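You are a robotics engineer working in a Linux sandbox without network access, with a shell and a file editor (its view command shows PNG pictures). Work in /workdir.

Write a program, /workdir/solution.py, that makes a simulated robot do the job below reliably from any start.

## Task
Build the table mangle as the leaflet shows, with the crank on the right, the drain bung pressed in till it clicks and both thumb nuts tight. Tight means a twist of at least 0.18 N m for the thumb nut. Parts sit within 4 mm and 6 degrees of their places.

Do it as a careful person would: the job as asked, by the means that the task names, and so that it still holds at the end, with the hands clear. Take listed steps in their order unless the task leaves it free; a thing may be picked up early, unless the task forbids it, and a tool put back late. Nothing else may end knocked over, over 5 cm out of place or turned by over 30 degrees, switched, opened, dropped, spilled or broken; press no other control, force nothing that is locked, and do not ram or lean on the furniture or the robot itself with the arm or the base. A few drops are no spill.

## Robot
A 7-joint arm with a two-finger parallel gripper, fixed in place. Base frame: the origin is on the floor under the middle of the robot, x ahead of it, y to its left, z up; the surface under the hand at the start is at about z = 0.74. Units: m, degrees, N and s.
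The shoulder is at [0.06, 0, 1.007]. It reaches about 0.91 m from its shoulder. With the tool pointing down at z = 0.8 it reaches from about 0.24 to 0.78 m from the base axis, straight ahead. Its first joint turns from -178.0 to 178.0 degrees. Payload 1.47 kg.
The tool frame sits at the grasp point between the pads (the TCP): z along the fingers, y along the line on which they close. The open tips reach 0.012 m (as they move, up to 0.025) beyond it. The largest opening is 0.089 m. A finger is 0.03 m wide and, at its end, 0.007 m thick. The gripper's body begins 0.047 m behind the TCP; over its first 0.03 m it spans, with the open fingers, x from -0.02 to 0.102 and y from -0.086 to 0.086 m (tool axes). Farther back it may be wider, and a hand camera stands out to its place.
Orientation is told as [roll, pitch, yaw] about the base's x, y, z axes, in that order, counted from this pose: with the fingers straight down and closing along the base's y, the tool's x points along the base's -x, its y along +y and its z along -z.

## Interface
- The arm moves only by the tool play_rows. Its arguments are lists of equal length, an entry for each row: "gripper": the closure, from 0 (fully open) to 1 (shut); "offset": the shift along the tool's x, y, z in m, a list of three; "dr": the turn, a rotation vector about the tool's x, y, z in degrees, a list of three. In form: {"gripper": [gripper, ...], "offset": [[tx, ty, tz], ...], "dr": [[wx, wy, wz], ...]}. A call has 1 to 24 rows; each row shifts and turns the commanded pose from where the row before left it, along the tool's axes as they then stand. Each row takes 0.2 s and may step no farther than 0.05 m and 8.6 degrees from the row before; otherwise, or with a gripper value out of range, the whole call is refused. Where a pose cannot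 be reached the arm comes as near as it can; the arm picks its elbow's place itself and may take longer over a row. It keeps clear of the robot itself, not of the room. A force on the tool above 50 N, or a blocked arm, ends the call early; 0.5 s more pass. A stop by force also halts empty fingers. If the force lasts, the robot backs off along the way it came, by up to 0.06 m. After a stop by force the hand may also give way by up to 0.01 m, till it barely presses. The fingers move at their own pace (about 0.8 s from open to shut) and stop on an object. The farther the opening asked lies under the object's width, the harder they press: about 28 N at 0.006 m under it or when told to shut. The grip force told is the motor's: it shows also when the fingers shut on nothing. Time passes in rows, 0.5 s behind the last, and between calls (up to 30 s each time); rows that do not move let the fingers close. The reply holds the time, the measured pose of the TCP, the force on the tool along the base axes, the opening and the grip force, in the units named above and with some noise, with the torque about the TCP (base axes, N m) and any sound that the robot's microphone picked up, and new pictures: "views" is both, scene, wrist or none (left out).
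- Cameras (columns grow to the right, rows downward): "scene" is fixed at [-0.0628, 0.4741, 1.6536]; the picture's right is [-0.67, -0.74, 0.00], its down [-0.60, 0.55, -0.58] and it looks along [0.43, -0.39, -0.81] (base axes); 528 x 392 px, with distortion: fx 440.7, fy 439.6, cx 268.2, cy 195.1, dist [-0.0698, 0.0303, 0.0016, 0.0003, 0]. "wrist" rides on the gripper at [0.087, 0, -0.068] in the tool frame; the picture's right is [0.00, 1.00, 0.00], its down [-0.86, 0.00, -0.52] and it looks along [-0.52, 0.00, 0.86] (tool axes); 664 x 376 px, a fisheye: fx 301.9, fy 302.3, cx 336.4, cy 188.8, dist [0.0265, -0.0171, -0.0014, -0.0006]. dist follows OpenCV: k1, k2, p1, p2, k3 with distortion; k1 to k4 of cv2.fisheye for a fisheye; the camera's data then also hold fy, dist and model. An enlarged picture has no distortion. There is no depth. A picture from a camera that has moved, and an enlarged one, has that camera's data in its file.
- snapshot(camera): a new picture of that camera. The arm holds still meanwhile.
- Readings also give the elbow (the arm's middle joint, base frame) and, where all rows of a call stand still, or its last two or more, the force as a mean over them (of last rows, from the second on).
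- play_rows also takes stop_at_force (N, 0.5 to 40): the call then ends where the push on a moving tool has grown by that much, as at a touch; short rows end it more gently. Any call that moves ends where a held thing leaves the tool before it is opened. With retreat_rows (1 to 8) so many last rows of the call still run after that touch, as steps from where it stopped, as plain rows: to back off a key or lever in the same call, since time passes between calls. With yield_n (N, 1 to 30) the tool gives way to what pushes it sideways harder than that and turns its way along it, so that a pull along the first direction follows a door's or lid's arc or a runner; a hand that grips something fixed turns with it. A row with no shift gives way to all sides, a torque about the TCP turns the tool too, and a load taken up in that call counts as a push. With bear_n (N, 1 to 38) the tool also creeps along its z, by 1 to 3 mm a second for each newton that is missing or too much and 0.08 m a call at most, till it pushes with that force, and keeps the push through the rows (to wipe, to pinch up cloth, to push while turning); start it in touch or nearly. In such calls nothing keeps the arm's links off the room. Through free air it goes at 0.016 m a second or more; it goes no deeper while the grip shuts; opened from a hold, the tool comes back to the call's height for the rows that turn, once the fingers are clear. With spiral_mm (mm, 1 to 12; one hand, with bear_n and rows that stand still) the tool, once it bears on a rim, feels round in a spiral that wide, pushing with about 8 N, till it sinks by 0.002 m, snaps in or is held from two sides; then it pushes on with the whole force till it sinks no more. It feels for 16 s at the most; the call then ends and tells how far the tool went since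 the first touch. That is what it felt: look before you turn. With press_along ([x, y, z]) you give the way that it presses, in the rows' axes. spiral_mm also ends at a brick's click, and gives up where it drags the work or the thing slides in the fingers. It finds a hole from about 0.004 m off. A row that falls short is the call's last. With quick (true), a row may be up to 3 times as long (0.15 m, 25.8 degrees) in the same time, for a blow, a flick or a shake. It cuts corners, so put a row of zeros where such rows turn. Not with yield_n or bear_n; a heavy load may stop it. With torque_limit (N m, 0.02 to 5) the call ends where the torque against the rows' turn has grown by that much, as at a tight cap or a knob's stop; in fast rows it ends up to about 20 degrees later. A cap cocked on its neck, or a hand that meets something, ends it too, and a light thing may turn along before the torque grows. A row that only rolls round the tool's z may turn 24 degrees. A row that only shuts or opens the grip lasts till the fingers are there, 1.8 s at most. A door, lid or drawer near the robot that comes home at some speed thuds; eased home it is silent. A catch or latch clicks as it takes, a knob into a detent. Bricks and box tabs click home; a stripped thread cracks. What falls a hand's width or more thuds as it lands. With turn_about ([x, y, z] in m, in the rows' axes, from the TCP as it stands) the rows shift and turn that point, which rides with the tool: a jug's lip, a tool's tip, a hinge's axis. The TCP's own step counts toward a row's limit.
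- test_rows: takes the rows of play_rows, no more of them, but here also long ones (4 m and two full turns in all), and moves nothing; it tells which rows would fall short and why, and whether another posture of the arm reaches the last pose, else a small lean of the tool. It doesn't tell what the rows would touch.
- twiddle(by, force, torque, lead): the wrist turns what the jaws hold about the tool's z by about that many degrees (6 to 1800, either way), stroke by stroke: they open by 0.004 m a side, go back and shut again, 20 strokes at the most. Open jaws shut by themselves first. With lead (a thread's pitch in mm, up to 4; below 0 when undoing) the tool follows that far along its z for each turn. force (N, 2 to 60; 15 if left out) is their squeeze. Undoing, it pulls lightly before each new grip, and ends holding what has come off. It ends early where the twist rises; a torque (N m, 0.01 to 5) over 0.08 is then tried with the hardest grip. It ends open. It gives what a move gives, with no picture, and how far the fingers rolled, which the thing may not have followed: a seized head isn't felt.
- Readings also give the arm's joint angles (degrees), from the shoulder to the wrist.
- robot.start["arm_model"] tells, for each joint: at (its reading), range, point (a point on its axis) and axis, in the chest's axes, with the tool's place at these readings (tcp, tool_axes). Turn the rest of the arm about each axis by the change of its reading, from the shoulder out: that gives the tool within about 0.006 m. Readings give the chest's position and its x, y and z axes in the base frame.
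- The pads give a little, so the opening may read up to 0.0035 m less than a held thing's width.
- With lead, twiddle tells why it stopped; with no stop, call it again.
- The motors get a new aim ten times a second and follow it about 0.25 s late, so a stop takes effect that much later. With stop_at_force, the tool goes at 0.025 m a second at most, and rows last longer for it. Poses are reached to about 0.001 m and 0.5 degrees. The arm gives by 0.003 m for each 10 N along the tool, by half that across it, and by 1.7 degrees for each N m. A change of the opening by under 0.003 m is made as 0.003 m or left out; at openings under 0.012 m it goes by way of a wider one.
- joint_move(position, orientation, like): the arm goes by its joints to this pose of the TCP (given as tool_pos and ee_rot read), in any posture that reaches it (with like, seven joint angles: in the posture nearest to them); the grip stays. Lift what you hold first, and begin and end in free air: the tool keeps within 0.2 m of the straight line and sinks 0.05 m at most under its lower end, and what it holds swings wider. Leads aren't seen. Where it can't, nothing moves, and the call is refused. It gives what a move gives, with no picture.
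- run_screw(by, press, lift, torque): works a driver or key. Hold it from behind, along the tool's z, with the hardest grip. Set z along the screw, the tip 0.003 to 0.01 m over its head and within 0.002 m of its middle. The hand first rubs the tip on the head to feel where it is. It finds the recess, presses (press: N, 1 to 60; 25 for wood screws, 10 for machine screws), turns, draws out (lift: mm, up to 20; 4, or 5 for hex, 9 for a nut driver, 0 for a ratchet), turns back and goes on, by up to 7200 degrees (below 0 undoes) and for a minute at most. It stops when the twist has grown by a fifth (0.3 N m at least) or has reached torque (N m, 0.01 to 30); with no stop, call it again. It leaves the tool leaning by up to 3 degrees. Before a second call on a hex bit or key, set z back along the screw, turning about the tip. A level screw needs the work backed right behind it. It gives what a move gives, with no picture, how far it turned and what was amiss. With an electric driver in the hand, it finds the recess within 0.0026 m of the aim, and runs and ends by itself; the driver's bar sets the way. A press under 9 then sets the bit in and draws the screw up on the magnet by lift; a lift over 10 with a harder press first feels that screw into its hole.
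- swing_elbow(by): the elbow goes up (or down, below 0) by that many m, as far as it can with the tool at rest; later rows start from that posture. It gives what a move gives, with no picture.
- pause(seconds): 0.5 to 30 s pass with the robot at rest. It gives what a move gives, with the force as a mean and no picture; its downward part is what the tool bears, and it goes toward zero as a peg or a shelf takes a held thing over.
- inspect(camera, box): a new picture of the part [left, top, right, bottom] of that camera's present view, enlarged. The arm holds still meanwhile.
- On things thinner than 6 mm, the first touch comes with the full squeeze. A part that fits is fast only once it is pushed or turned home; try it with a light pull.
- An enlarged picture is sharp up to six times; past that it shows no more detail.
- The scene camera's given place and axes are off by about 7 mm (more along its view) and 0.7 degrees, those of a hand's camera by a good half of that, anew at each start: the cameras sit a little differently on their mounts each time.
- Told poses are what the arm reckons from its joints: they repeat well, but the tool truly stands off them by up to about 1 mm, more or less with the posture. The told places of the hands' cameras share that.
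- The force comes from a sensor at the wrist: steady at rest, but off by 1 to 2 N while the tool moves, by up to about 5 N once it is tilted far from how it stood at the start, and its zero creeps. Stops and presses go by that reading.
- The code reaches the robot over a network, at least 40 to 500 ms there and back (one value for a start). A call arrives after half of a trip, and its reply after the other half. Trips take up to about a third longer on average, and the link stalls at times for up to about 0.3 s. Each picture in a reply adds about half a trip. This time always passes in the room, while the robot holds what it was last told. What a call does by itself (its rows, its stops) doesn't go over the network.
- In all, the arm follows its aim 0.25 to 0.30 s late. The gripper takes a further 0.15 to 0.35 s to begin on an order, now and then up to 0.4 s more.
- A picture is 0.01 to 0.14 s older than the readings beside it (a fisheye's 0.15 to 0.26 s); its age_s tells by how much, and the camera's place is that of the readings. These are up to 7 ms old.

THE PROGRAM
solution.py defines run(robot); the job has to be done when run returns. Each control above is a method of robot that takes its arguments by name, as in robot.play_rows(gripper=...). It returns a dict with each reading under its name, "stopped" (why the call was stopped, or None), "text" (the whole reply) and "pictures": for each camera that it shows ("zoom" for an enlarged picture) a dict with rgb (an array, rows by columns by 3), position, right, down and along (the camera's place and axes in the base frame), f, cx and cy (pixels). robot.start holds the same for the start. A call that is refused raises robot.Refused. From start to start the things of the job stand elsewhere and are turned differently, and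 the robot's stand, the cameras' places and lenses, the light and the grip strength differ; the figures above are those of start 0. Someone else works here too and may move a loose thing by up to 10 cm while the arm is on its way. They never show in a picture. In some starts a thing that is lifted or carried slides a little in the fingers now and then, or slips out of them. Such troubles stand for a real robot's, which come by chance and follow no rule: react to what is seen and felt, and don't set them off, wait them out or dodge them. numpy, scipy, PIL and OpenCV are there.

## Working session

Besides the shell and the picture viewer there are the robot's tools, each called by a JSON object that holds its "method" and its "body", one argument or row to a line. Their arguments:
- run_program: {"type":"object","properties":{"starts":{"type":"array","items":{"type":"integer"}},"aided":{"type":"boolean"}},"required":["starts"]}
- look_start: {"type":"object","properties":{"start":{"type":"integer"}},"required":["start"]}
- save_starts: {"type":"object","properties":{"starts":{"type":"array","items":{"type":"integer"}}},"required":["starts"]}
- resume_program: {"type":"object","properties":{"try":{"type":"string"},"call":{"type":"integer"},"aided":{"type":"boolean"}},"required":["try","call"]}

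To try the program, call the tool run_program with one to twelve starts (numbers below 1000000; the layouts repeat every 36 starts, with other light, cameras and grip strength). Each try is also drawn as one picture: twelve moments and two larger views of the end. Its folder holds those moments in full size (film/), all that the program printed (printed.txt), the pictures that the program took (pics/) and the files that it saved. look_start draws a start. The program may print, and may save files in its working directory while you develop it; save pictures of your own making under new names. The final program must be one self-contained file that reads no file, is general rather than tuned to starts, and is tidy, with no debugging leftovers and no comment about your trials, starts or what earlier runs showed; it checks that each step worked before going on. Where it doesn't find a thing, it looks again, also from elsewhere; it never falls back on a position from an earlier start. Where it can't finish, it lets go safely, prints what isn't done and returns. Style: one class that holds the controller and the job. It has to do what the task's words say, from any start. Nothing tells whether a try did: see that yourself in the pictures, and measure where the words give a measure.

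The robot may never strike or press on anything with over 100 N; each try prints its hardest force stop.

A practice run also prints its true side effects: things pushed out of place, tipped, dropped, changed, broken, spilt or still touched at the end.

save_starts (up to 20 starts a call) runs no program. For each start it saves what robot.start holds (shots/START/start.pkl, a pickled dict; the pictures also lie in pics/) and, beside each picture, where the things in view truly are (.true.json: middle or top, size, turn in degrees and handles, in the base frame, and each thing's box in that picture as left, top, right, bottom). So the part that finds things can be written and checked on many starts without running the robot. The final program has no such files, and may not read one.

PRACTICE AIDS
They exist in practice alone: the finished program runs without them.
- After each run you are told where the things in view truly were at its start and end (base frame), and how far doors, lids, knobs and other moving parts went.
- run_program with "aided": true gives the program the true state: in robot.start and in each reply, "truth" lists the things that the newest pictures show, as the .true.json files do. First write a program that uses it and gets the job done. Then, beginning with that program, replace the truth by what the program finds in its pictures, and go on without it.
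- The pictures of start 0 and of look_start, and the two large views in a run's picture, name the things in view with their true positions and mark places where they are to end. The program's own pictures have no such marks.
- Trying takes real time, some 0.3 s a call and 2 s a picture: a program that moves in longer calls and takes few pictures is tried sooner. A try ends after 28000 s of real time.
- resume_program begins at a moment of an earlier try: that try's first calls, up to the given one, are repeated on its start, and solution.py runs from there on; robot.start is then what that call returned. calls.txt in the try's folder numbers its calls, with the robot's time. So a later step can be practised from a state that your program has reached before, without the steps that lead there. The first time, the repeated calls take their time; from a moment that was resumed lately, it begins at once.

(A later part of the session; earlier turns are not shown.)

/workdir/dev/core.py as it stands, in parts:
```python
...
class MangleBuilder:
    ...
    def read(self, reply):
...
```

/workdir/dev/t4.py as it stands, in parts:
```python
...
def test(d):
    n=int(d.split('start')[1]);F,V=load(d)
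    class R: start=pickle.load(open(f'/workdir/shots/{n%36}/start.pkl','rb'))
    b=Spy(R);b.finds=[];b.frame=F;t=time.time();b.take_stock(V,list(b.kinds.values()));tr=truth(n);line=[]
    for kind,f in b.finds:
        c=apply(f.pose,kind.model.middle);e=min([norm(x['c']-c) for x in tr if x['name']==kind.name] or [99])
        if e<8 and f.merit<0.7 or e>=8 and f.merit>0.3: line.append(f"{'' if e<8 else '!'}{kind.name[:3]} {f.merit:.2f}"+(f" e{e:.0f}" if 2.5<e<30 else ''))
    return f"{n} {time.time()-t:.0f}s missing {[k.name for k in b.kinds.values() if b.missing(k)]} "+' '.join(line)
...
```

{"method": "run_program", "body": {
  "starts": [2,4,5,6,7,12,13,15,17,18,19,20]
}}

```text
start 2: the simulator could not run this start; take another

start 4: the program ran to its end; ended at 76 s after 33 calls; force stops 0; side effects: wr pan is still touched; picture: runs/021_start4/film.png
truly, at the start (base frame, m): drip pan middle [0.526, -0.055, 0.759], turned 47.0 degrees; crank roller middle [0.14, -0.453, 0.771], turned -45.0 degrees; plain roller middle [0.601, -0.177, 0.776], turned -45.0 degrees; bronze bearing middle [0.285, -0.48, 0.762], turned -2.0 degrees; pressure block middle [0.151, -0.547, 0.765], turned -33.0 degrees; pressure spring middle [0.355, -0.539, 0.76], turned 76.0 degrees; bronze bearing middle [0.274, -0.574, 0.762], turned 44.0 degrees; pressure block middle [0.115, -0.582, 0.765], turned 131.0 degrees; pressure spring middle [0.305, -0.598, 0.76], turned 110.0 degrees; top bar middle [0.661, -0.23, 0.763], turned -135.0 degrees; splash guard middle [0.301, -0.64, 0.779], turned -135.0 degrees; thumb nut middle [0.203, -0.583, 0.757], turned -171.0 degrees; thumb nut middle [0.187, -0.654, 0.757], turned -135.0 degrees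; drain bung middle [0.396, -0.143, 0.757], turned 98.0 degrees
truly, at the end (base frame, m): drip pan middle [0.381, -0.341, 0.943], turned -135.0 degrees; crank roller middle [0.14, -0.453, 0.771], turned -45.0 degrees; plain roller middle [0.601, -0.177, 0.776], turned -44.0 degrees; bronze bearing middle [0.285, -0.48, 0.762], turned -2.0 degrees; pressure block middle [0.151, -0.547, 0.765], turned -33.0 degrees; pressure spring middle [0.355, -0.539, 0.76], turned 76.0 degrees; bronze bearing middle [0.274, -0.574, 0.762], turned 44.0 degrees; pressure block middle [0.115, -0.582, 0.765], turned 131.0 degrees; pressure spring middle [0.305, -0.598, 0.76], turned 110.0 degrees; top bar middle [0.661, -0.23, 0.763], turned -135.0 degrees; splash guard middle [0.301, -0.64, 0.779], turned -135.0 degrees; thumb nut middle [0.203, -0.583, 0.757], turned -171.0 degrees; thumb nut middle [0.187, -0.654, 0.757], turned -135.0 degrees; drain bung middle [0.396, -0.143, 0.757], turned 98.0 degrees; mangle frame middle [0.385, -0.342, 0.846], turned -135.0 degrees; mangle board middle [0.396, -0.354, 0.751], turned -135.0 degrees
Traceback (most recent call last):
  File "solution.py", line 1579, in run
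    try: b.build()
         ~~~~~~~^^
  File "solution.py", line 1476, in build
    self.persist(*steps[0][1:])
    ~~~~~~~~~~~~^^^^^^^^^^^^^^^
  File "solution.py", line 1563, in persist
    super().persist(step,args)
    ~~~~~~~~~~~~~~~^^^^^^^^^^^
  File "solution.py", line 1459, in persist
    return step(*arguments)
  File "solution.py", line 1306, in fit_pan
    self.fit_plainly("pan", shift(z=13.3), grips, POST_TOP - 13, most_lift=3)
    ~~~~~~~~~~~~~~~~^^^^^^^^^^^^^^^^^^^^^^^^^^^^^^^^^^^^^^^^^^^^^^^^^^^^^^^^^
  File "solution.py", line 1301, in fit_plainly
    return self.install(name, seat, grips, put, most_lift)
           ~~~~~~~~~~~~^^^^^^^^^^^^^^^^^^^^^^^^^^^^^^^^^^^
  File "solution.py", line 1275, in install
    put(self.fetch(kind, seat if approach is None else approach, grips, most_lift))
    ~~~^^^^^^^^^^^^^^^^^^^^^^^^^^^^^^^^^^^^^^^^^^^^^^^^^^^^^^^^^^^^^^^^^^^^^^^^^^^^
  File "solution.py", line 1299, in put
    self.insert(plan, entry, slack if guided is None else guided - plan.lift)
    ~~~~~~~~~~~^^^^^^^^^^^^^^^^^^^^^^^^^^^^^^^^^^^^^^^^^^^^^^^^^^^^^^^^^^^^^^
  File "solution.py", line 1227, in insert
    self.line_up()
    ~~~~~~~~~~~~^^
  File "solution.py", line 1219, in line_up
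    self.check_hold(view)
    ~~~~~~~~~~~~~~~^^^^^^
  File "solution.py", line 1530, in check_hold
    self.log('   hold',self.held.kind.name,'pic',view.n,'%.2f'%f.support,f.count,((d@m)[:3,3]-(h@m)[:3,3]).round(1),turn_of(d@inv(h)).round(1),'alt %.2f/%.2f'%(self.slid[1].support,self.slid[0].support),((inv(self.tool)@self.slid[0].pose@m)[:3,3]-(h@m)[:3,3]).round(1),turn_of(inv(self.tool)@self.slid[0].pose@inv(h)).round(0)); return f
                                                                                                                                                                ~~~~~~~~~^^^
TypeError: 'NoneType' object is not subscriptable

start 5: the program ran to its end; ended at 78 s after 34 calls; force stops 0; side effects: wr pan is still touched; picture: runs/021_start5/film.png
truly, at the start (base frame, m): drip pan middle [0.078, 0.53, 0.759], turned -45.0 degrees; crank roller middle [0.453, 0.14, 0.771], turned 45.0 degrees; plain roller middle [0.177, 0.601, 0.776], turned 45.0 degrees; bronze bearing middle [0.477, 0.265, 0.762], turned -45.0 degrees; pressure block middle [0.577, 0.298, 0.765], turned 150.0 degrees; pressure spring middle [0.55, 0.348, 0.76], turned -33.0 degrees; bronze bearing middle [0.509, 0.188, 0.762], turned -48.0 degrees; pressure block middle [0.594, 0.136, 0.765], turned 28.0 degrees; pressure spring middle [0.532, 0.267, 0.76], turned -152.0 degrees; top bar middle [0.23, 0.661, 0.763], turned -45.0 degrees; splash guard middle [0.64, 0.301, 0.779], turned -45.0 degrees; thumb nut middle [0.629, 0.247, 0.757], turned 67.0 degrees; thumb nut middle [0.654, 0.187, 0.757], turned -45.0 degrees; drain bung middle [0.19, 0.366, 0.757], turned 165.0 degrees; mangle frame middle [0.342, 0.385, 0.846], turned -45.0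 degrees; mangle board middle [0.354, 0.396, 0.751], turned -45.0 degrees
truly, at the end (base frame, m): drip pan middle [0.339, 0.381, 0.943], turned -45.0 degrees; crank roller middle [0.453, 0.14, 0.771], turned 45.0 degrees; plain roller middle [0.177, 0.601, 0.776], turned 46.0 degrees; bronze bearing middle [0.477, 0.265, 0.762], turned -45.0 degrees; pressure block middle [0.577, 0.298, 0.765], turned 149.0 degrees; pressure spring middle [0.55, 0.348, 0.76], turned -33.0 degrees; bronze bearing middle [0.509, 0.188, 0.762], turned -48.0 degrees; pressure block middle [0.594, 0.136, 0.765], turned 28.0 degrees; pressure spring middle [0.532, 0.267, 0.76], turned -152.0 degrees; top bar middle [0.23, 0.661, 0.763], turned -45.0 degrees; splash guard middle [0.64, 0.301, 0.779], turned -45.0 degrees; thumb nut middle [0.629, 0.247, 0.757], turned 67.0 degrees; thumb nut middle [0.654, 0.187, 0.757], turned -45.0 degrees; drain bung middle [0.19, 0.366, 0.757], turned 165.0 degrees; mangle frame middle [0.342, 0.385, 0.846], turned -45.0 degrees; mangle board middle [0.354, 0.396, 0.751], turned -45.0 degrees
Traceback (most recent call last):
  File "solution.py", line 1579, in run
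    try: b.build()
         ~~~~~~~^^
  File "solution.py", line 1476, in build
    self.persist(*steps[0][1:])
    ~~~~~~~~~~~~^^^^^^^^^^^^^^^
  File "solution.py", line 1563, in persist
    super().persist(step,args)
    ~~~~~~~~~~~~~~~^^^^^^^^^^^
  File "solution.py", line 1459, in persist
    return step(*arguments)
  File "solution.py", line 1306, in fit_pan
    self.fit_plainly("pan", shift(z=13.3), grips, POST_TOP - 13, most_lift=3)
    ~~~~~~~~~~~~~~~~^^^^^^^^^^^^^^^^^^^^^^^^^^^^^^^^^^^^^^^^^^^^^^^^^^^^^^^^^
  File "solution.py", line 1301, in fit_plainly
    return self.install(name, seat, grips, put, most_lift)
           ~~~~~~~~~~~~^^^^^^^^^^^^^^^^^^^^^^^^^^^^^^^^^^^
  File "solution.py", line 1275, in install
    put(self.fetch(kind, seat if approach is None else approach, grips, most_lift))
    ~~~^^^^^^^^^^^^^^^^^^^^^^^^^^^^^^^^^^^^^^^^^^^^^^^^^^^^^^^^^^^^^^^^^^^^^^^^^^^^
  File "solution.py", line 1299, in put
    self.insert(plan, entry, slack if guided is None else guided - plan.lift)
    ~~~~~~~~~~~^^^^^^^^^^^^^^^^^^^^^^^^^^^^^^^^^^^^^^^^^^^^^^^^^^^^^^^^^^^^^^
  File "solution.py", line 1227, in insert
    self.line_up()
    ~~~~~~~~~~~~^^
  File "solution.py", line 1219, in line_up
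    self.check_hold(view)
    ~~~~~~~~~~~~~~~^^^^^^
  File "solution.py", line 1530, in check_hold
    self.log('   hold',self.held.kind.name,'pic',view.n,'%.2f'%f.support,f.count,((d@m)[:3,3]-(h@m)[:3,3]).round(1),turn_of(d@inv(h)).round(1),'alt %.2f/%.2f'%(self.slid[1].support,self.slid[0].support),((inv(self.tool)@self.slid[0].pose@m)[:3,3]-(h@m)[:3,3]).round(1),turn_of(inv(self.tool)@self.slid[0].pose@inv(h)).round(0)); return f
                                                                                                                                                                ~~~~~~~~~^^^
TypeError: 'NoneType' object is not subscriptable

start 6: the program did not end by itself; ended at 37 s after 18 calls; force stops 0; side effects: none; picture: runs/021_start6/film.png
truly, at the start (base frame, m): drip pan middle [0.155, 0.548, 0.759], turned -46.0 degrees; crank roller middle [0.524, 0.14, 0.771], turned 45.0 degrees; plain roller middle [0.247, 0.601, 0.776], turned 45.0 degrees; bronze bearing middle [0.548, 0.265, 0.762], turned -45.0 degrees; pressure block middle [0.633, 0.18, 0.765], turned -45.0 degrees; pressure spring middle [0.619, 0.373, 0.76], turned -171.0 degrees; bronze bearing middle [0.585, 0.231, 0.762], turned -64.0 degrees; pressure block middle [0.675, 0.138, 0.765], turned -45.0 degrees; pressure spring middle [0.643, 0.308, 0.76], turned -20.0 degrees; top bar middle [0.3, 0.661, 0.763], turned -45.0 degrees; splash guard middle [0.711, 0.301, 0.779], turned -45.0 degrees; thumb nut middle [0.705, 0.258, 0.757], turned -118.0 degrees; thumb nut middle [0.725, 0.188, 0.757], turned -45.0 degrees; drain bung middle [0.226, 0.389, 0.757], turned -124.0 degrees; mangle frame middle [0.413, 0.385, 0.846], turned -45.0 degrees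; mangle board middle [0.424, 0.396, 0.751], turned -45.0 degrees
truly, at the end (base frame, m): drip pan middle [0.155, 0.548, 0.759], turned -46.0 degrees; crank roller middle [0.524, 0.14, 0.771], turned 45.0 degrees; plain roller middle [0.247, 0.601, 0.776], turned 45.0 degrees; bronze bearing middle [0.548, 0.265, 0.762], turned -45.0 degrees; pressure block middle [0.633, 0.18, 0.765], turned -45.0 degrees; pressure spring middle [0.619, 0.373, 0.76], turned -171.0 degrees; bronze bearing middle [0.585, 0.231, 0.762], turned -64.0 degrees; pressure block middle [0.675, 0.138, 0.765], turned -45.0 degrees; pressure spring middle [0.643, 0.308, 0.76], turned -20.0 degrees; top bar middle [0.3, 0.661, 0.763], turned -45.0 degrees; splash guard middle [0.711, 0.301, 0.779], turned -45.0 degrees; thumb nut middle [0.705, 0.258, 0.757], turned -118.0 degrees; thumb nut middle [0.725, 0.188, 0.757], turned -45.0 degrees; drain bung middle [0.226, 0.389, 0.757], turned -124.0 degrees; mangle frame middle [0.413, 0.385, 0.846], turned -45.0 degrees; mangle board middle [0.424, 0.396, 0.751], turned -45.0 degrees

start 7: the program ran to its end; ended at 82 s after 35 calls; force stops 0; side effects: wr pan is still touched; picture: runs/021_start7/film.png
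truly, at the start (base frame, m): drip pan middle [0.38, 0.32, 0.759], turned -90.0 degrees; crank roller middle [0.369, -0.222, 0.771], turned 0.0 degrees; plain roller middle [0.5, 0.3, 0.776], turned 0.0 degrees; bronze bearing middle [0.475, -0.15, 0.762], turned -90.0 degrees; pressure block middle [0.475, -0.27, 0.765], turned -90.0 degrees; pressure spring middle [0.553, -0.123, 0.76], turned -22.0 degrees; bronze bearing middle [0.445, -0.196, 0.762], turned 93.0 degrees; pressure block middle [0.52, -0.257, 0.765], turned 9.0 degrees; pressure spring middle [0.433, -0.339, 0.76], turned 99.0 degrees; top bar middle [0.581, 0.277, 0.763], turned 89.0 degrees; splash guard middle [0.615, -0.24, 0.779], turned -90.0 degrees; thumb nut middle [0.577, -0.233, 0.757], turned -154.0 degrees; thumb nut middle [0.545, -0.33, 0.757], turned -90.0 degrees; drain bung middle [0.355, 0.111, 0.757], turned 123.0 degrees; mangle frame middle [0.464, 0.03, 0.846], turned -90.0 degrees
truly, at the end (base frame, m): drip pan middle [0.46, 0.03, 0.945], turned -90.0 degrees; crank roller middle [0.369, -0.222, 0.771], turned 0.0 degrees; plain roller middle [0.5, 0.3, 0.776], turned 0.0 degrees; bronze bearing middle [0.445, -0.196, 0.762], turned 93.0 degrees; top bar middle [0.581, 0.277, 0.763], turned 89.0 degrees; splash guard middle [0.615, -0.24, 0.779], turned -90.0 degrees; thumb nut middle [0.545, -0.33, 0.757], turned -90.0 degrees; drain bung middle [0.355, 0.111, 0.757], turned 123.0 degrees; mangle frame middle [0.464, 0.03, 0.846], turned -90.0 degrees; mangle board middle [0.48, 0.03, 0.751], turned -90.0 degrees; mangle leaflet middle [0.727, 0.045, 0.883], turned -90.0 degrees
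Traceback (most recent call last):
  File "solution.py", line 1579, in run
    try: b.build()
         ~~~~~~~^^
  File "solution.py", line 1476, in build
    self.persist(*steps[0][1:])
    ~~~~~~~~~~~~^^^^^^^^^^^^^^^
  File "solution.py", line 1563, in persist
    super().persist(step,args)
    ~~~~~~~~~~~~~~~^^^^^^^^^^^
  File "solution.py", line 1459, in persist
    return step(*arguments)
  File "solution.py", line 1306, in fit_pan
    self.fit_plainly("pan", shift(z=13.3), grips, POST_TOP - 13, most_lift=3)
    ~~~~~~~~~~~~~~~~^^^^^^^^^^^^^^^^^^^^^^^^^^^^^^^^^^^^^^^^^^^^^^^^^^^^^^^^^
  File "solution.py", line 1301, in fit_plainly
    return self.install(name, seat, grips, put, most_lift)
           ~~~~~~~~~~~~^^^^^^^^^^^^^^^^^^^^^^^^^^^^^^^^^^^
  File "solution.py", line 1275, in install
    put(self.fetch(kind, seat if approach is None else approach, grips, most_lift))
    ~~~^^^^^^^^^^^^^^^^^^^^^^^^^^^^^^^^^^^^^^^^^^^^^^^^^^^^^^^^^^^^^^^^^^^^^^^^^^^^
  File "solution.py", line 1299, in put
    self.insert(plan, entry, slack if guided is None else guided - plan.lift)
    ~~~~~~~~~~~^^^^^^^^^^^^^^^^^^^^^^^^^^^^^^^^^^^^^^^^^^^^^^^^^^^^^^^^^^^^^^
  File "solution.py", line 1227, in insert
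    self.line_up()
    ~~~~~~~~~~~~^^
  File "solution.py", line 1219, in line_up
    self.check_hold(view)
    ~~~~~~~~~~~~~~~^^^^^^
  File "solution.py", line 1530, in check_hold
    self.log('   hold',self.held.kind.name,'pic',view.n,'%.2f'%f.support,f.count,((d@m)[:3,3]-(h@m)[:3,3]).round(1),turn_of(d@inv(h)).round(1),'alt %.2f/%.2f'%(self.slid[1].support,self.slid[0].support),((inv(self.tool)@self.slid[0].pose@m)[:3,3]-(h@m)[:3,3]).round(1),turn_of(inv(self.tool)@self.slid[0].pose@inv(h)).round(0)); return f
                                                                                                                                                                ~~~~~~~~~^^^
TypeError: 'NoneType' object is not subscriptable

start 12: the simulator could not run this start; take another

start 13: the program did not end by itself; ended at 40 s after 18 calls; force stops 0; side effects: none; picture: runs/021_start13/film.png
truly, at the start (base frame, m): drip pan middle [0.38, 0.42, 0.759], turned -90.0 degrees; crank roller middle [0.369, -0.122, 0.771], turned 0.0 degrees; plain roller middle [0.5, 0.4, 0.776], turned 0.0 degrees; bronze bearing middle [0.453, -0.033, 0.762], turned 158.0 degrees; pressure block middle [0.475, -0.17, 0.765], turned -90.0 degrees; pressure spring middle [0.549, -0.066, 0.76], turned 95.0 degrees; bronze bearing middle [0.475, -0.11, 0.762], turned -90.0 degrees; pressure block middle [0.585, -0.082, 0.765], turned 173.0 degrees; pressure spring middle [0.572, -0.131, 0.76], turned -153.0 degrees; top bar middle [0.58, 0.344, 0.763], turned -92.0 degrees; splash guard middle [0.615, -0.14, 0.779], turned -90.0 degrees; thumb nut middle [0.545, -0.17, 0.757], turned -90.0 degrees; thumb nut middle [0.545, -0.23, 0.757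], turned -90.0 degrees; drain bung middle [0.33, 0.242, 0.758], turned 137.0 degrees; mangle frame middle [0.464, 0.13, 0.846], turned -90.0 degrees; mangle board middle [0.48, 0.13, 0.751], turned -90.0 degrees
truly, at the end (base frame, m): drip pan middle [0.38, 0.42, 0.759], turned -90.0 degrees; crank roller middle [0.369, -0.122, 0.771], turned 0.0 degrees; plain roller middle [0.5, 0.4, 0.776], turned 0.0 degrees; bronze bearing middle [0.453, -0.033, 0.762], turned 158.0 degrees; pressure block middle [0.475, -0.17, 0.765], turned -90.0 degrees; pressure spring middle [0.549, -0.066, 0.76], turned 95.0 degrees; bronze bearing middle [0.475, -0.11, 0.762], turned -90.0 degrees; pressure block middle [0.585, -0.082, 0.765], turned 173.0 degrees; pressure spring middle [0.572, -0.131, 0.76], turned -153.0 degrees; top bar middle [0.58, 0.344, 0.763], turned -92.0 degrees; splash guard middle [0.615, -0.14, 0.779], turned -90.0 degrees; thumb nut middle [0.545, -0.17, 0.757], turned -90.0 degrees; thumb nut middle [0.545, -0.23, 0.757], turned -90.0 degrees; drain bung middle [0.33, 0.242, 0.758], turned 137.0 degrees; mangle frame middle [0.464, 0.13, 0.846], turned -90.0 degrees; mangle board middle [0.48, 0.13, 0.751], turned -90.0 degrees

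start 15: the simulator could not run this start; take another

start 17: the program did not end by itself; ended at 36 s after 18 calls; force stops 0; side effects: none; picture: runs/021_start17/film.png
truly, at the start (base frame, m): drip pan middle [0.113, 0.424, 0.759], turned -45.0 degrees; crank roller middle [0.488, 0.034, 0.771], turned 45.0 degrees; plain roller middle [0.212, 0.495, 0.776], turned 45.0 degrees; bronze bearing middle [0.513, 0.159, 0.762], turned -45.0 degrees; pressure block middle [0.598, 0.074, 0.765], turned -45.0 degrees; pressure spring middle [0.532, 0.205, 0.76], turned 9.0 degrees; bronze bearing middle [0.569, 0.151, 0.762], turned 31.0 degrees; pressure block middle [0.64, 0.032, 0.765], turned -45.0 degrees; pressure spring middle [0.605, 0.166, 0.76], turned -45.0 degrees; top bar middle [0.265, 0.555, 0.763], turned -45.0 degrees; splash guard middle [0.675, 0.194, 0.779], turned -45.0 degrees; thumb nut middle [0.641, 0.102, 0.757], turned 125.0 degrees; thumb nut middle [0.713, 0.106, 0.757], turned 60.0 degrees; drain bung middle [0.283, 0.216, 0.757], turned 138.0 degrees; orange t-shirt middle [-0.004, 0.669, 0.777], its own corners (two of the hem, then the upper outer ends) [[0.055, 0.617, 0.746], [-0.001, 0.662, 0.746], [0.031, 0.774, 0.746], [-0.019, 0.576, 0.746]], the middle of its top edge [-0.047, 0.745, 0.75], 20% lying open; dryer basket middle [0.005, 0.674, 0.785], turned 45.0 degrees
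truly, at the end (base frame, m): drip pan middle [0.113, 0.424, 0.759], turned -45.0 degrees; crank roller middle [0.488, 0.034, 0.771], turned 45.0 degrees; plain roller middle [0.212, 0.495, 0.776], turned 45.0 degrees; bronze bearing middle [0.513, 0.159, 0.762], turned -45.0 degrees; pressure block middle [0.598, 0.074, 0.765], turned -45.0 degrees; pressure spring middle [0.532, 0.205, 0.76], turned 9.0 degrees; bronze bearing middle [0.569, 0.151, 0.762], turned 31.0 degrees; pressure block middle [0.64, 0.032, 0.765], turned -45.0 degrees; pressure spring middle [0.605, 0.166, 0.76], turned -45.0 degrees; top bar middle [0.265, 0.555, 0.763], turned -45.0 degrees; splash guard middle [0.675, 0.194, 0.779], turned -45.0 degrees; thumb nut middle [0.641, 0.102, 0.757], turned 125.0 degrees; thumb nut middle [0.713, 0.106, 0.757], turned 60.0 degrees; drain bung middle [0.283, 0.216, 0.757], turned 138.0 degrees; mangle frame middle [0.378, 0.279, 0.846], turned -45.0 degrees; mangle board middle [0.389, 0.29, 0.751], turned -45.0 degrees

start 18: the program did not end by itself; ended at 39 s after 18 calls; force stops 0; side effects: none; picture: runs/021_start18/film.png
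truly, at the start (base frame, m): drip pan middle [0.28, 0.27, 0.759], turned -90.0 degrees; crank roller middle [0.269, -0.272, 0.771], turned 0.0 degrees; plain roller middle [0.4, 0.25, 0.776], turned 0.0 degrees; bronze bearing middle [0.375, -0.2, 0.762], turned -90.0 degrees; pressure block middle [0.368, -0.303, 0.765], turned 81.0 degrees; bronze bearing middle [0.375, -0.26, 0.762], turned -90.0 degrees; pressure block middle [0.375, -0.38, 0.765], turned -90.0 degrees; pressure spring middle [0.422, -0.269, 0.76], turned 43.0 degrees; top bar middle [0.491, 0.242, 0.763], turned 84.0 degrees; splash guard middle [0.515, -0.29, 0.779], turned -90.0 degrees; thumb nut middle [0.478, -0.257, 0.757], turned 115.0 degrees; thumb nut middle [0.467, -0.378, 0.757], turned 24.0 degrees; drain bung middle [0.255, 0.107, 0.757], turned 144.0 degrees; mangle frame middle [0.364, -0.02, 0.846], turned -90.0 degrees; mangle board middle [0.38, -0.02, 0.751], turned -90.0 degrees; mangle leaflet middle [0.625, -0.02, 0.883], turned -90.0 degrees
truly, at the end (base frame, m): drip pan middle [0.28, 0.27, 0.759], turned -90.0 degrees; crank roller middle [0.269, -0.272, 0.771], turned 0.0 degrees; plain roller middle [0.4, 0.25, 0.776], turned 0.0 degrees; bronze bearing middle [0.375, -0.2, 0.762], turned -90.0 degrees; pressure block middle [0.368, -0.303, 0.765], turned 81.0 degrees; pressure spring middle [0.416, -0.18, 0.76], turned -143.0 degrees; bronze bearing middle [0.375, -0.26, 0.762], turned -90.0 degrees; pressure block middle [0.375, -0.38, 0.765], turned -90.0 degrees; pressure spring middle [0.422, -0.269, 0.76], turned 43.0 degrees; top bar middle [0.491, 0.242, 0.763], turned 84.0 degrees; splash guard middle [0.515, -0.29, 0.779], turned -90.0 degrees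; thumb nut middle [0.478, -0.257, 0.757], turned 115.0 degrees; thumb nut middle [0.467, -0.378, 0.757], turned 24.0 degrees; drain bung middle [0.255, 0.107, 0.757], turned 144.0 degrees; mangle frame middle [0.364, -0.02, 0.846], turned -90.0 degrees; mangle board middle [0.38, -0.02, 0.751], turned -90.0 degrees

start 19: the program ran to its end; ended at 86 s after 36 calls; force stops 0; side effects: wr pan is still touched; picture: runs/021_start19/film.png
truly, at the start (base frame, m): drip pan middle [0.372, 0.192, 0.759], turned 85.0 degrees; crank roller middle [0.369, -0.322, 0.771], turned 0.0 degrees; plain roller middle [0.5, 0.2, 0.776], turned 0.0 degrees; bronze bearing middle [0.448, -0.244, 0.762], turned 96.0 degrees; pressure block middle [0.475, -0.37, 0.765], turned -90.0 degrees; pressure spring middle [0.545, -0.25, 0.76], turned -90.0 degrees; bronze bearing middle [0.483, -0.424, 0.762], turned -23.0 degrees; pressure block middle [0.575, -0.377, 0.765], turned 178.0 degrees; pressure spring middle [0.591, -0.312, 0.76], turned -6.0 degrees; top bar middle [0.58, 0.205, 0.763], turned -90.0 degrees; splash guard middle [0.615, -0.34, 0.779], turned -90.0 degrees; thumb nut middle [0.542, -0.301, 0.757], turned 5.0 degrees; thumb nut middle [0.545, -0.43, 0.757], turned -90.0 degrees; drain bung middle [0.342, 0.079, 0.757], turned 84.0 degrees; mangle frame middle [0.464, -0.07, 0.846], turned -90.0 degrees; mangle board middle [0.48, -0.07, 0.751], turned -90.0 degrees
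truly, at the end (base frame, m): drip pan middle [0.459, -0.071, 0.944], turned -90.0 degrees; crank roller middle [0.369, -0.322, 0.771], turned 0.0 degrees; plain roller middle [0.5, 0.2, 0.776], turned 1.0 degrees; bronze bearing middle [0.448, -0.244, 0.762], turned 96.0 degrees; pressure block middle [0.475, -0.37, 0.765], turned -90.0 degrees; bronze bearing middle [0.483, -0.424, 0.762], turned -23.0 degrees; pressure block middle [0.575, -0.377, 0.765], turned 178.0 degrees; top bar middle [0.58, 0.205, 0.763], turned -90.0 degrees; splash guard middle [0.615, -0.34, 0.779], turned -90.0 degrees; thumb nut middle [0.542, -0.301, 0.757], turned 5.0 degrees; thumb nut middle [0.545, -0.43, 0.757], turned -90.0 degrees; drain bung middle [0.342, 0.079, 0.757], turned 84.0 degrees; mangle frame middle [0.464, -0.07, 0.846], turned -90.0 degrees; mangle board middle [0.48, -0.07, 0.751], turned -90.0 degrees; mangle leaflet middle [0.725, -0.07, 0.883], turned -90.0 degrees
Traceback (most recent call last):
  File "solution.py", line 1579, in run
    try: b.build()
         ~~~~~~~^^
  File "solution.py", line 1476, in build
    self.persist(*steps[0][1:])
    ~~~~~~~~~~~~^^^^^^^^^^^^^^^
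  File "solution.py", line 1563, in persist
    super().persist(step,args)
    ~~~~~~~~~~~~~~~^^^^^^^^^^^
  File "solution.py", line 1459, in persist
    return step(*arguments)
  File "solution.py", line 1306, in fit_pan
    self.fit_plainly("pan", shift(z=13.3), grips, POST_TOP - 13, most_lift=3)
    ~~~~~~~~~~~~~~~~^^^^^^^^^^^^^^^^^^^^^^^^^^^^^^^^^^^^^^^^^^^^^^^^^^^^^^^^^
  File "solution.py", line 1301, in fit_plainly
    return self.install(name, seat, grips, put, most_lift)
           ~~~~~~~~~~~~^^^^^^^^^^^^^^^^^^^^^^^^^^^^^^^^^^^
  File "solution.py", line 1275, in install
    put(self.fetch(kind, seat if approach is None else approach, grips, most_lift))
    ~~~^^^^^^^^^^^^^^^^^^^^^^^^^^^^^^^^^^^^^^^^^^^^^^^^^^^^^^^^^^^^^^^^^^^^^^^^^^^^
  File "solution.py", line 1299, in put
    self.insert(plan, entry, slack if guided is None else guided - plan.lift)
    ~~~~~~~~~~~^^^^^^^^^^^^^^^^^^^^^^^^^^^^^^^^^^^^^^^^^^^^^^^^^^^^^^^^^^^^^^
  File "solution.py", line 1227, in insert
    self.line_up()
    ~~~~~~~~~~~~^^
  File "solution.py", line 1219, in line_up
    self.check_hold(view)
    ~~~~~~~~~~~~~~~^^^^^^
  File "solution.py", line 1530, in check_hold
    self.log('   hold',self.held.kind.name,'pic',view.n,'%.2f'%f.support,f.count,((d@m)[:3,3]-(h@m)[:3,3]).round(1),turn_of(d@inv(h)).round(1),'alt %.2f/%.2f'%(self.slid[1].support,self.slid[0].support),((inv(self.tool)@self.slid[0].pose@m)[:3,3]-(h@m)[:3,3]).round(1),turn_of(inv(self.tool)@self.slid[0].pose@inv(h)).round(0)); return f
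                                                                                                                                                                ~~~~~~~~~^^^
TypeError: 'NoneType' object is not subscriptable

start 20: the program did not end by itself; ended at 39 s after 18 calls; force stops 0; side effects: none; picture: runs/021_start20/film.png
truly, at the start (base frame, m): drip pan middle [0.33, 0.32, 0.759], turned -90.0 degrees; crank roller middle [0.319, -0.222, 0.771], turned 0.0 degrees; plain roller middle [0.45, 0.3, 0.776], turned 0.0 degrees; bronze bearing middle [0.426, -0.169, 0.762], turned 81.0 degrees; pressure block middle [0.425, -0.27, 0.765], turned -90.0 degrees; pressure spring middle [0.541, -0.359, 0.76], turned 162.0 degrees; bronze bearing middle [0.425, -0.21, 0.762], turned -90.0 degrees; pressure block middle [0.425, -0.33, 0.765], turned -90.0 degrees; pressure spring middle [0.477, -0.195, 0.76], turned -138.0 degrees; top bar middle [0.53, 0.305, 0.763], turned -90.0 degrees; splash guard middle [0.565, -0.24, 0.779], turned -90.0 degrees; thumb nut middle [0.47, -0.241, 0.757], turned 89.0 degrees; thumb nut middle [0.495, -0.33, 0.757], turned -90.0 degrees; drain bung middle [0.304, 0.1, 0.757], turned 137.0 degrees; mangle frame middle [0.414, 0.03, 0.846], turned -90.0 degrees; mangle board middle [0.43, 0.03, 0.751], turned -90.0 degrees
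truly, at the end (base frame, m): drip pan middle [0.33, 0.32, 0.759], turned -90.0 degrees; crank roller middle [0.319, -0.222, 0.771], turned 0.0 degrees; plain roller middle [0.45, 0.3, 0.776], turned 0.0 degrees; bronze bearing middle [0.426, -0.169, 0.762], turned 81.0 degrees; pressure block middle [0.425, -0.27, 0.765], turned -90.0 degrees; pressure spring middle [0.541, -0.359, 0.76], turned 162.0 degrees; bronze bearing middle [0.425, -0.21, 0.762], turned -90.0 degrees; pressure block middle [0.425, -0.33, 0.765], turned -90.0 degrees; pressure spring middle [0.477, -0.195, 0.76], turned -138.0 degrees; top bar middle [0.53, 0.305, 0.763], turned -90.0 degrees; splash guard middle [0.565, -0.24, 0.779], turned -90.0 degrees; thumb nut middle [0.47, -0.241, 0.757], turned 89.0 degrees; thumb nut middle [0.495, -0.33, 0.757], turned -90.0 degrees; drain bung middle [0.304, 0.1, 0.757], turned 137.0 degrees; mangle frame middle [0.414, 0.03, 0.846], turned -90.0 degrees; mangle board middle [0.43, 0.03, 0.751], turned -90.0 degrees
```

```bash
cd /workdir; free -m; cat /sys/fs/cgroup/memory.max /sys/fs/cgroup/memory.peak /sys/fs/cgroup/memory.events 2>/dev/null; nproc; for s in 6 13 17; do ls runs/021_start$s; cat runs/021_start$s/printed.txt | tail -3; cat runs/021_start$s/log.txt; done; ls -d runs/021*; cat runs/021_start4/log.txt | cut -c1-200
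cat > /tmp/mem.py <<'E'
exec(open('/workdir/dev/t4.py').read().split("if __name__")[0])
import resource
print(test('/workdir/runs/020_start14'), resource.getrusage(resource.RUSAGE_SELF).ru_maxrss/1024)
E
python3 /tmp/mem.py
```

```text
               total        used        free      shared  buff/cache   available
Mem:            3984         352        3626          13         224        3632
Swap:              0           0           0
2
calls.txt
film
film.png
log.txt
pics
printed.txt
solution.py
calls.txt
film
film.png
log.txt
pics
printed.txt
solution.py
calls.txt
film
film.png
log.txt
pics
printed.txt
solution.py
runs/021_start12
runs/021_start13
runs/021_start15
runs/021_start17
runs/021_start18
runs/021_start19
runs/021_start2
runs/021_start20
runs/021_start4
runs/021_start5
runs/021_start6
runs/021_start7
   38   stock () {'fallen': False} 14 missing [] 433.8s
   38 frame [381.2 -339.5 749.1 | -0.0 -0.0 -135.0] camera [85.4 2.2 -66.3 | -24.4 -24.5 87.5]
   38 == 0 fit_pan () call 18 real 679
   52   ends pic 10 [-302.7 -99.1 -1.2 | 0.2 -0.1 -178.2]
   52   plan cost 10.6 lift 3.0 take [-302.7 -99.1 -1.2 | 0.2 -0.1 -178.2] grip [-26.0 0.0 15.1 | 180.0 0.0 0.0] 0.2s
   63    sink 21.9 left 0.0 F [0.3 0.  0.4] 
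   67   picked pic 11 merit 0.83 firm 0.77 moved [0.4 -0.5 0.9 | -0.4 -0.1 -0.1] gap 85.9 F [ 0.2  0.1 -1.1] grip 27.7
Traceback (most recent call last):
  File "solution.py", line 1579, in run
    try: b.build()
         ~~~~~~~^^
  File "solution.py", line 1476, in build
    self.persist(*steps[0][1:])
    ~~~~~~~~~~~~^^^^^^^^^^^^^^^
  File "solution.py", line 1563, in persist
    super().persist(step,args)
    ~~~~~~~~~~~~~~~^^^^^^^^^^^
  File "solution.py", line 1459, in persist
    return step(*arguments)
  File "solution.py", line 1306, in fit_pan
    self.fit_plainly("pan", shift(z=13.3), grips, POST_TOP - 13, most_lift=3)
    ~~~~~~~~~~~~~~~~^^^^^^^^^^^^^^^^^^^^^^^^^^^^^^^^^^^^^^^^^^^^^^^^^^^^^^^^^
  File "solution.py", line 1301, in fit_plainly
    return self.install(name, seat, grips, put, most_lift)
           ~~~~~~~~~~~~^^^^^^^^^^^^^^^^^^^^^^^^^^^^^^^^^^^
  File "solution.py", line 1275, in install
    put(self.fetch(kind, seat if approach is None else approach, grips, most_lift))
    ~~~^^^^^^^^^^^^^^^^^^^^^^^^^^^^^^^^^^^^^^^^^^^^^^^^^^^^^^^^^^^^^^^^^^^^^^^^^^^^
  File "solution.py", line 1299, in put
    self.insert(plan, entry, slack if guided is None else guided - plan.lift)
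    ~~~~~~~~~~~^^^^^^^^^^^^^^^^^^^^^^^^^^^^^^^^^^^^^^^^^^^^^^^^^^^^^^^^^^^^^^
  File "solution.py", line 1227, in insert
    self.line_up()
    ~~~~~~~~~~~~^^
  File "solution.py", line 1219, in line_up
    self.check_hold(view)
    ~~~~~~~~~~~~~~~^^^^^^
  File "solution.py", line 1530, in check_hold
    self.log('   hold',self.held.kind.name,'pic',view.n,'%.2f'%f.support,f.count,((d@m)[:3,3]-(h@m)[:3,3]).round(1),turn_of(d@inv(h)).round(1),'alt %.2f/%.2f'%(self.slid[1].support,self.slid[0].suppor
                                                                                                                                                                ~~~~~~~~~^^^
TypeError: 'NoneType' object is not subscriptable
14 18s missing [] cra 0.67 pla 0.68 pan 0.62 pan 0.65 blo 0.52 blo 0.59 bea 0.68 spr 0.57 771.046875
```

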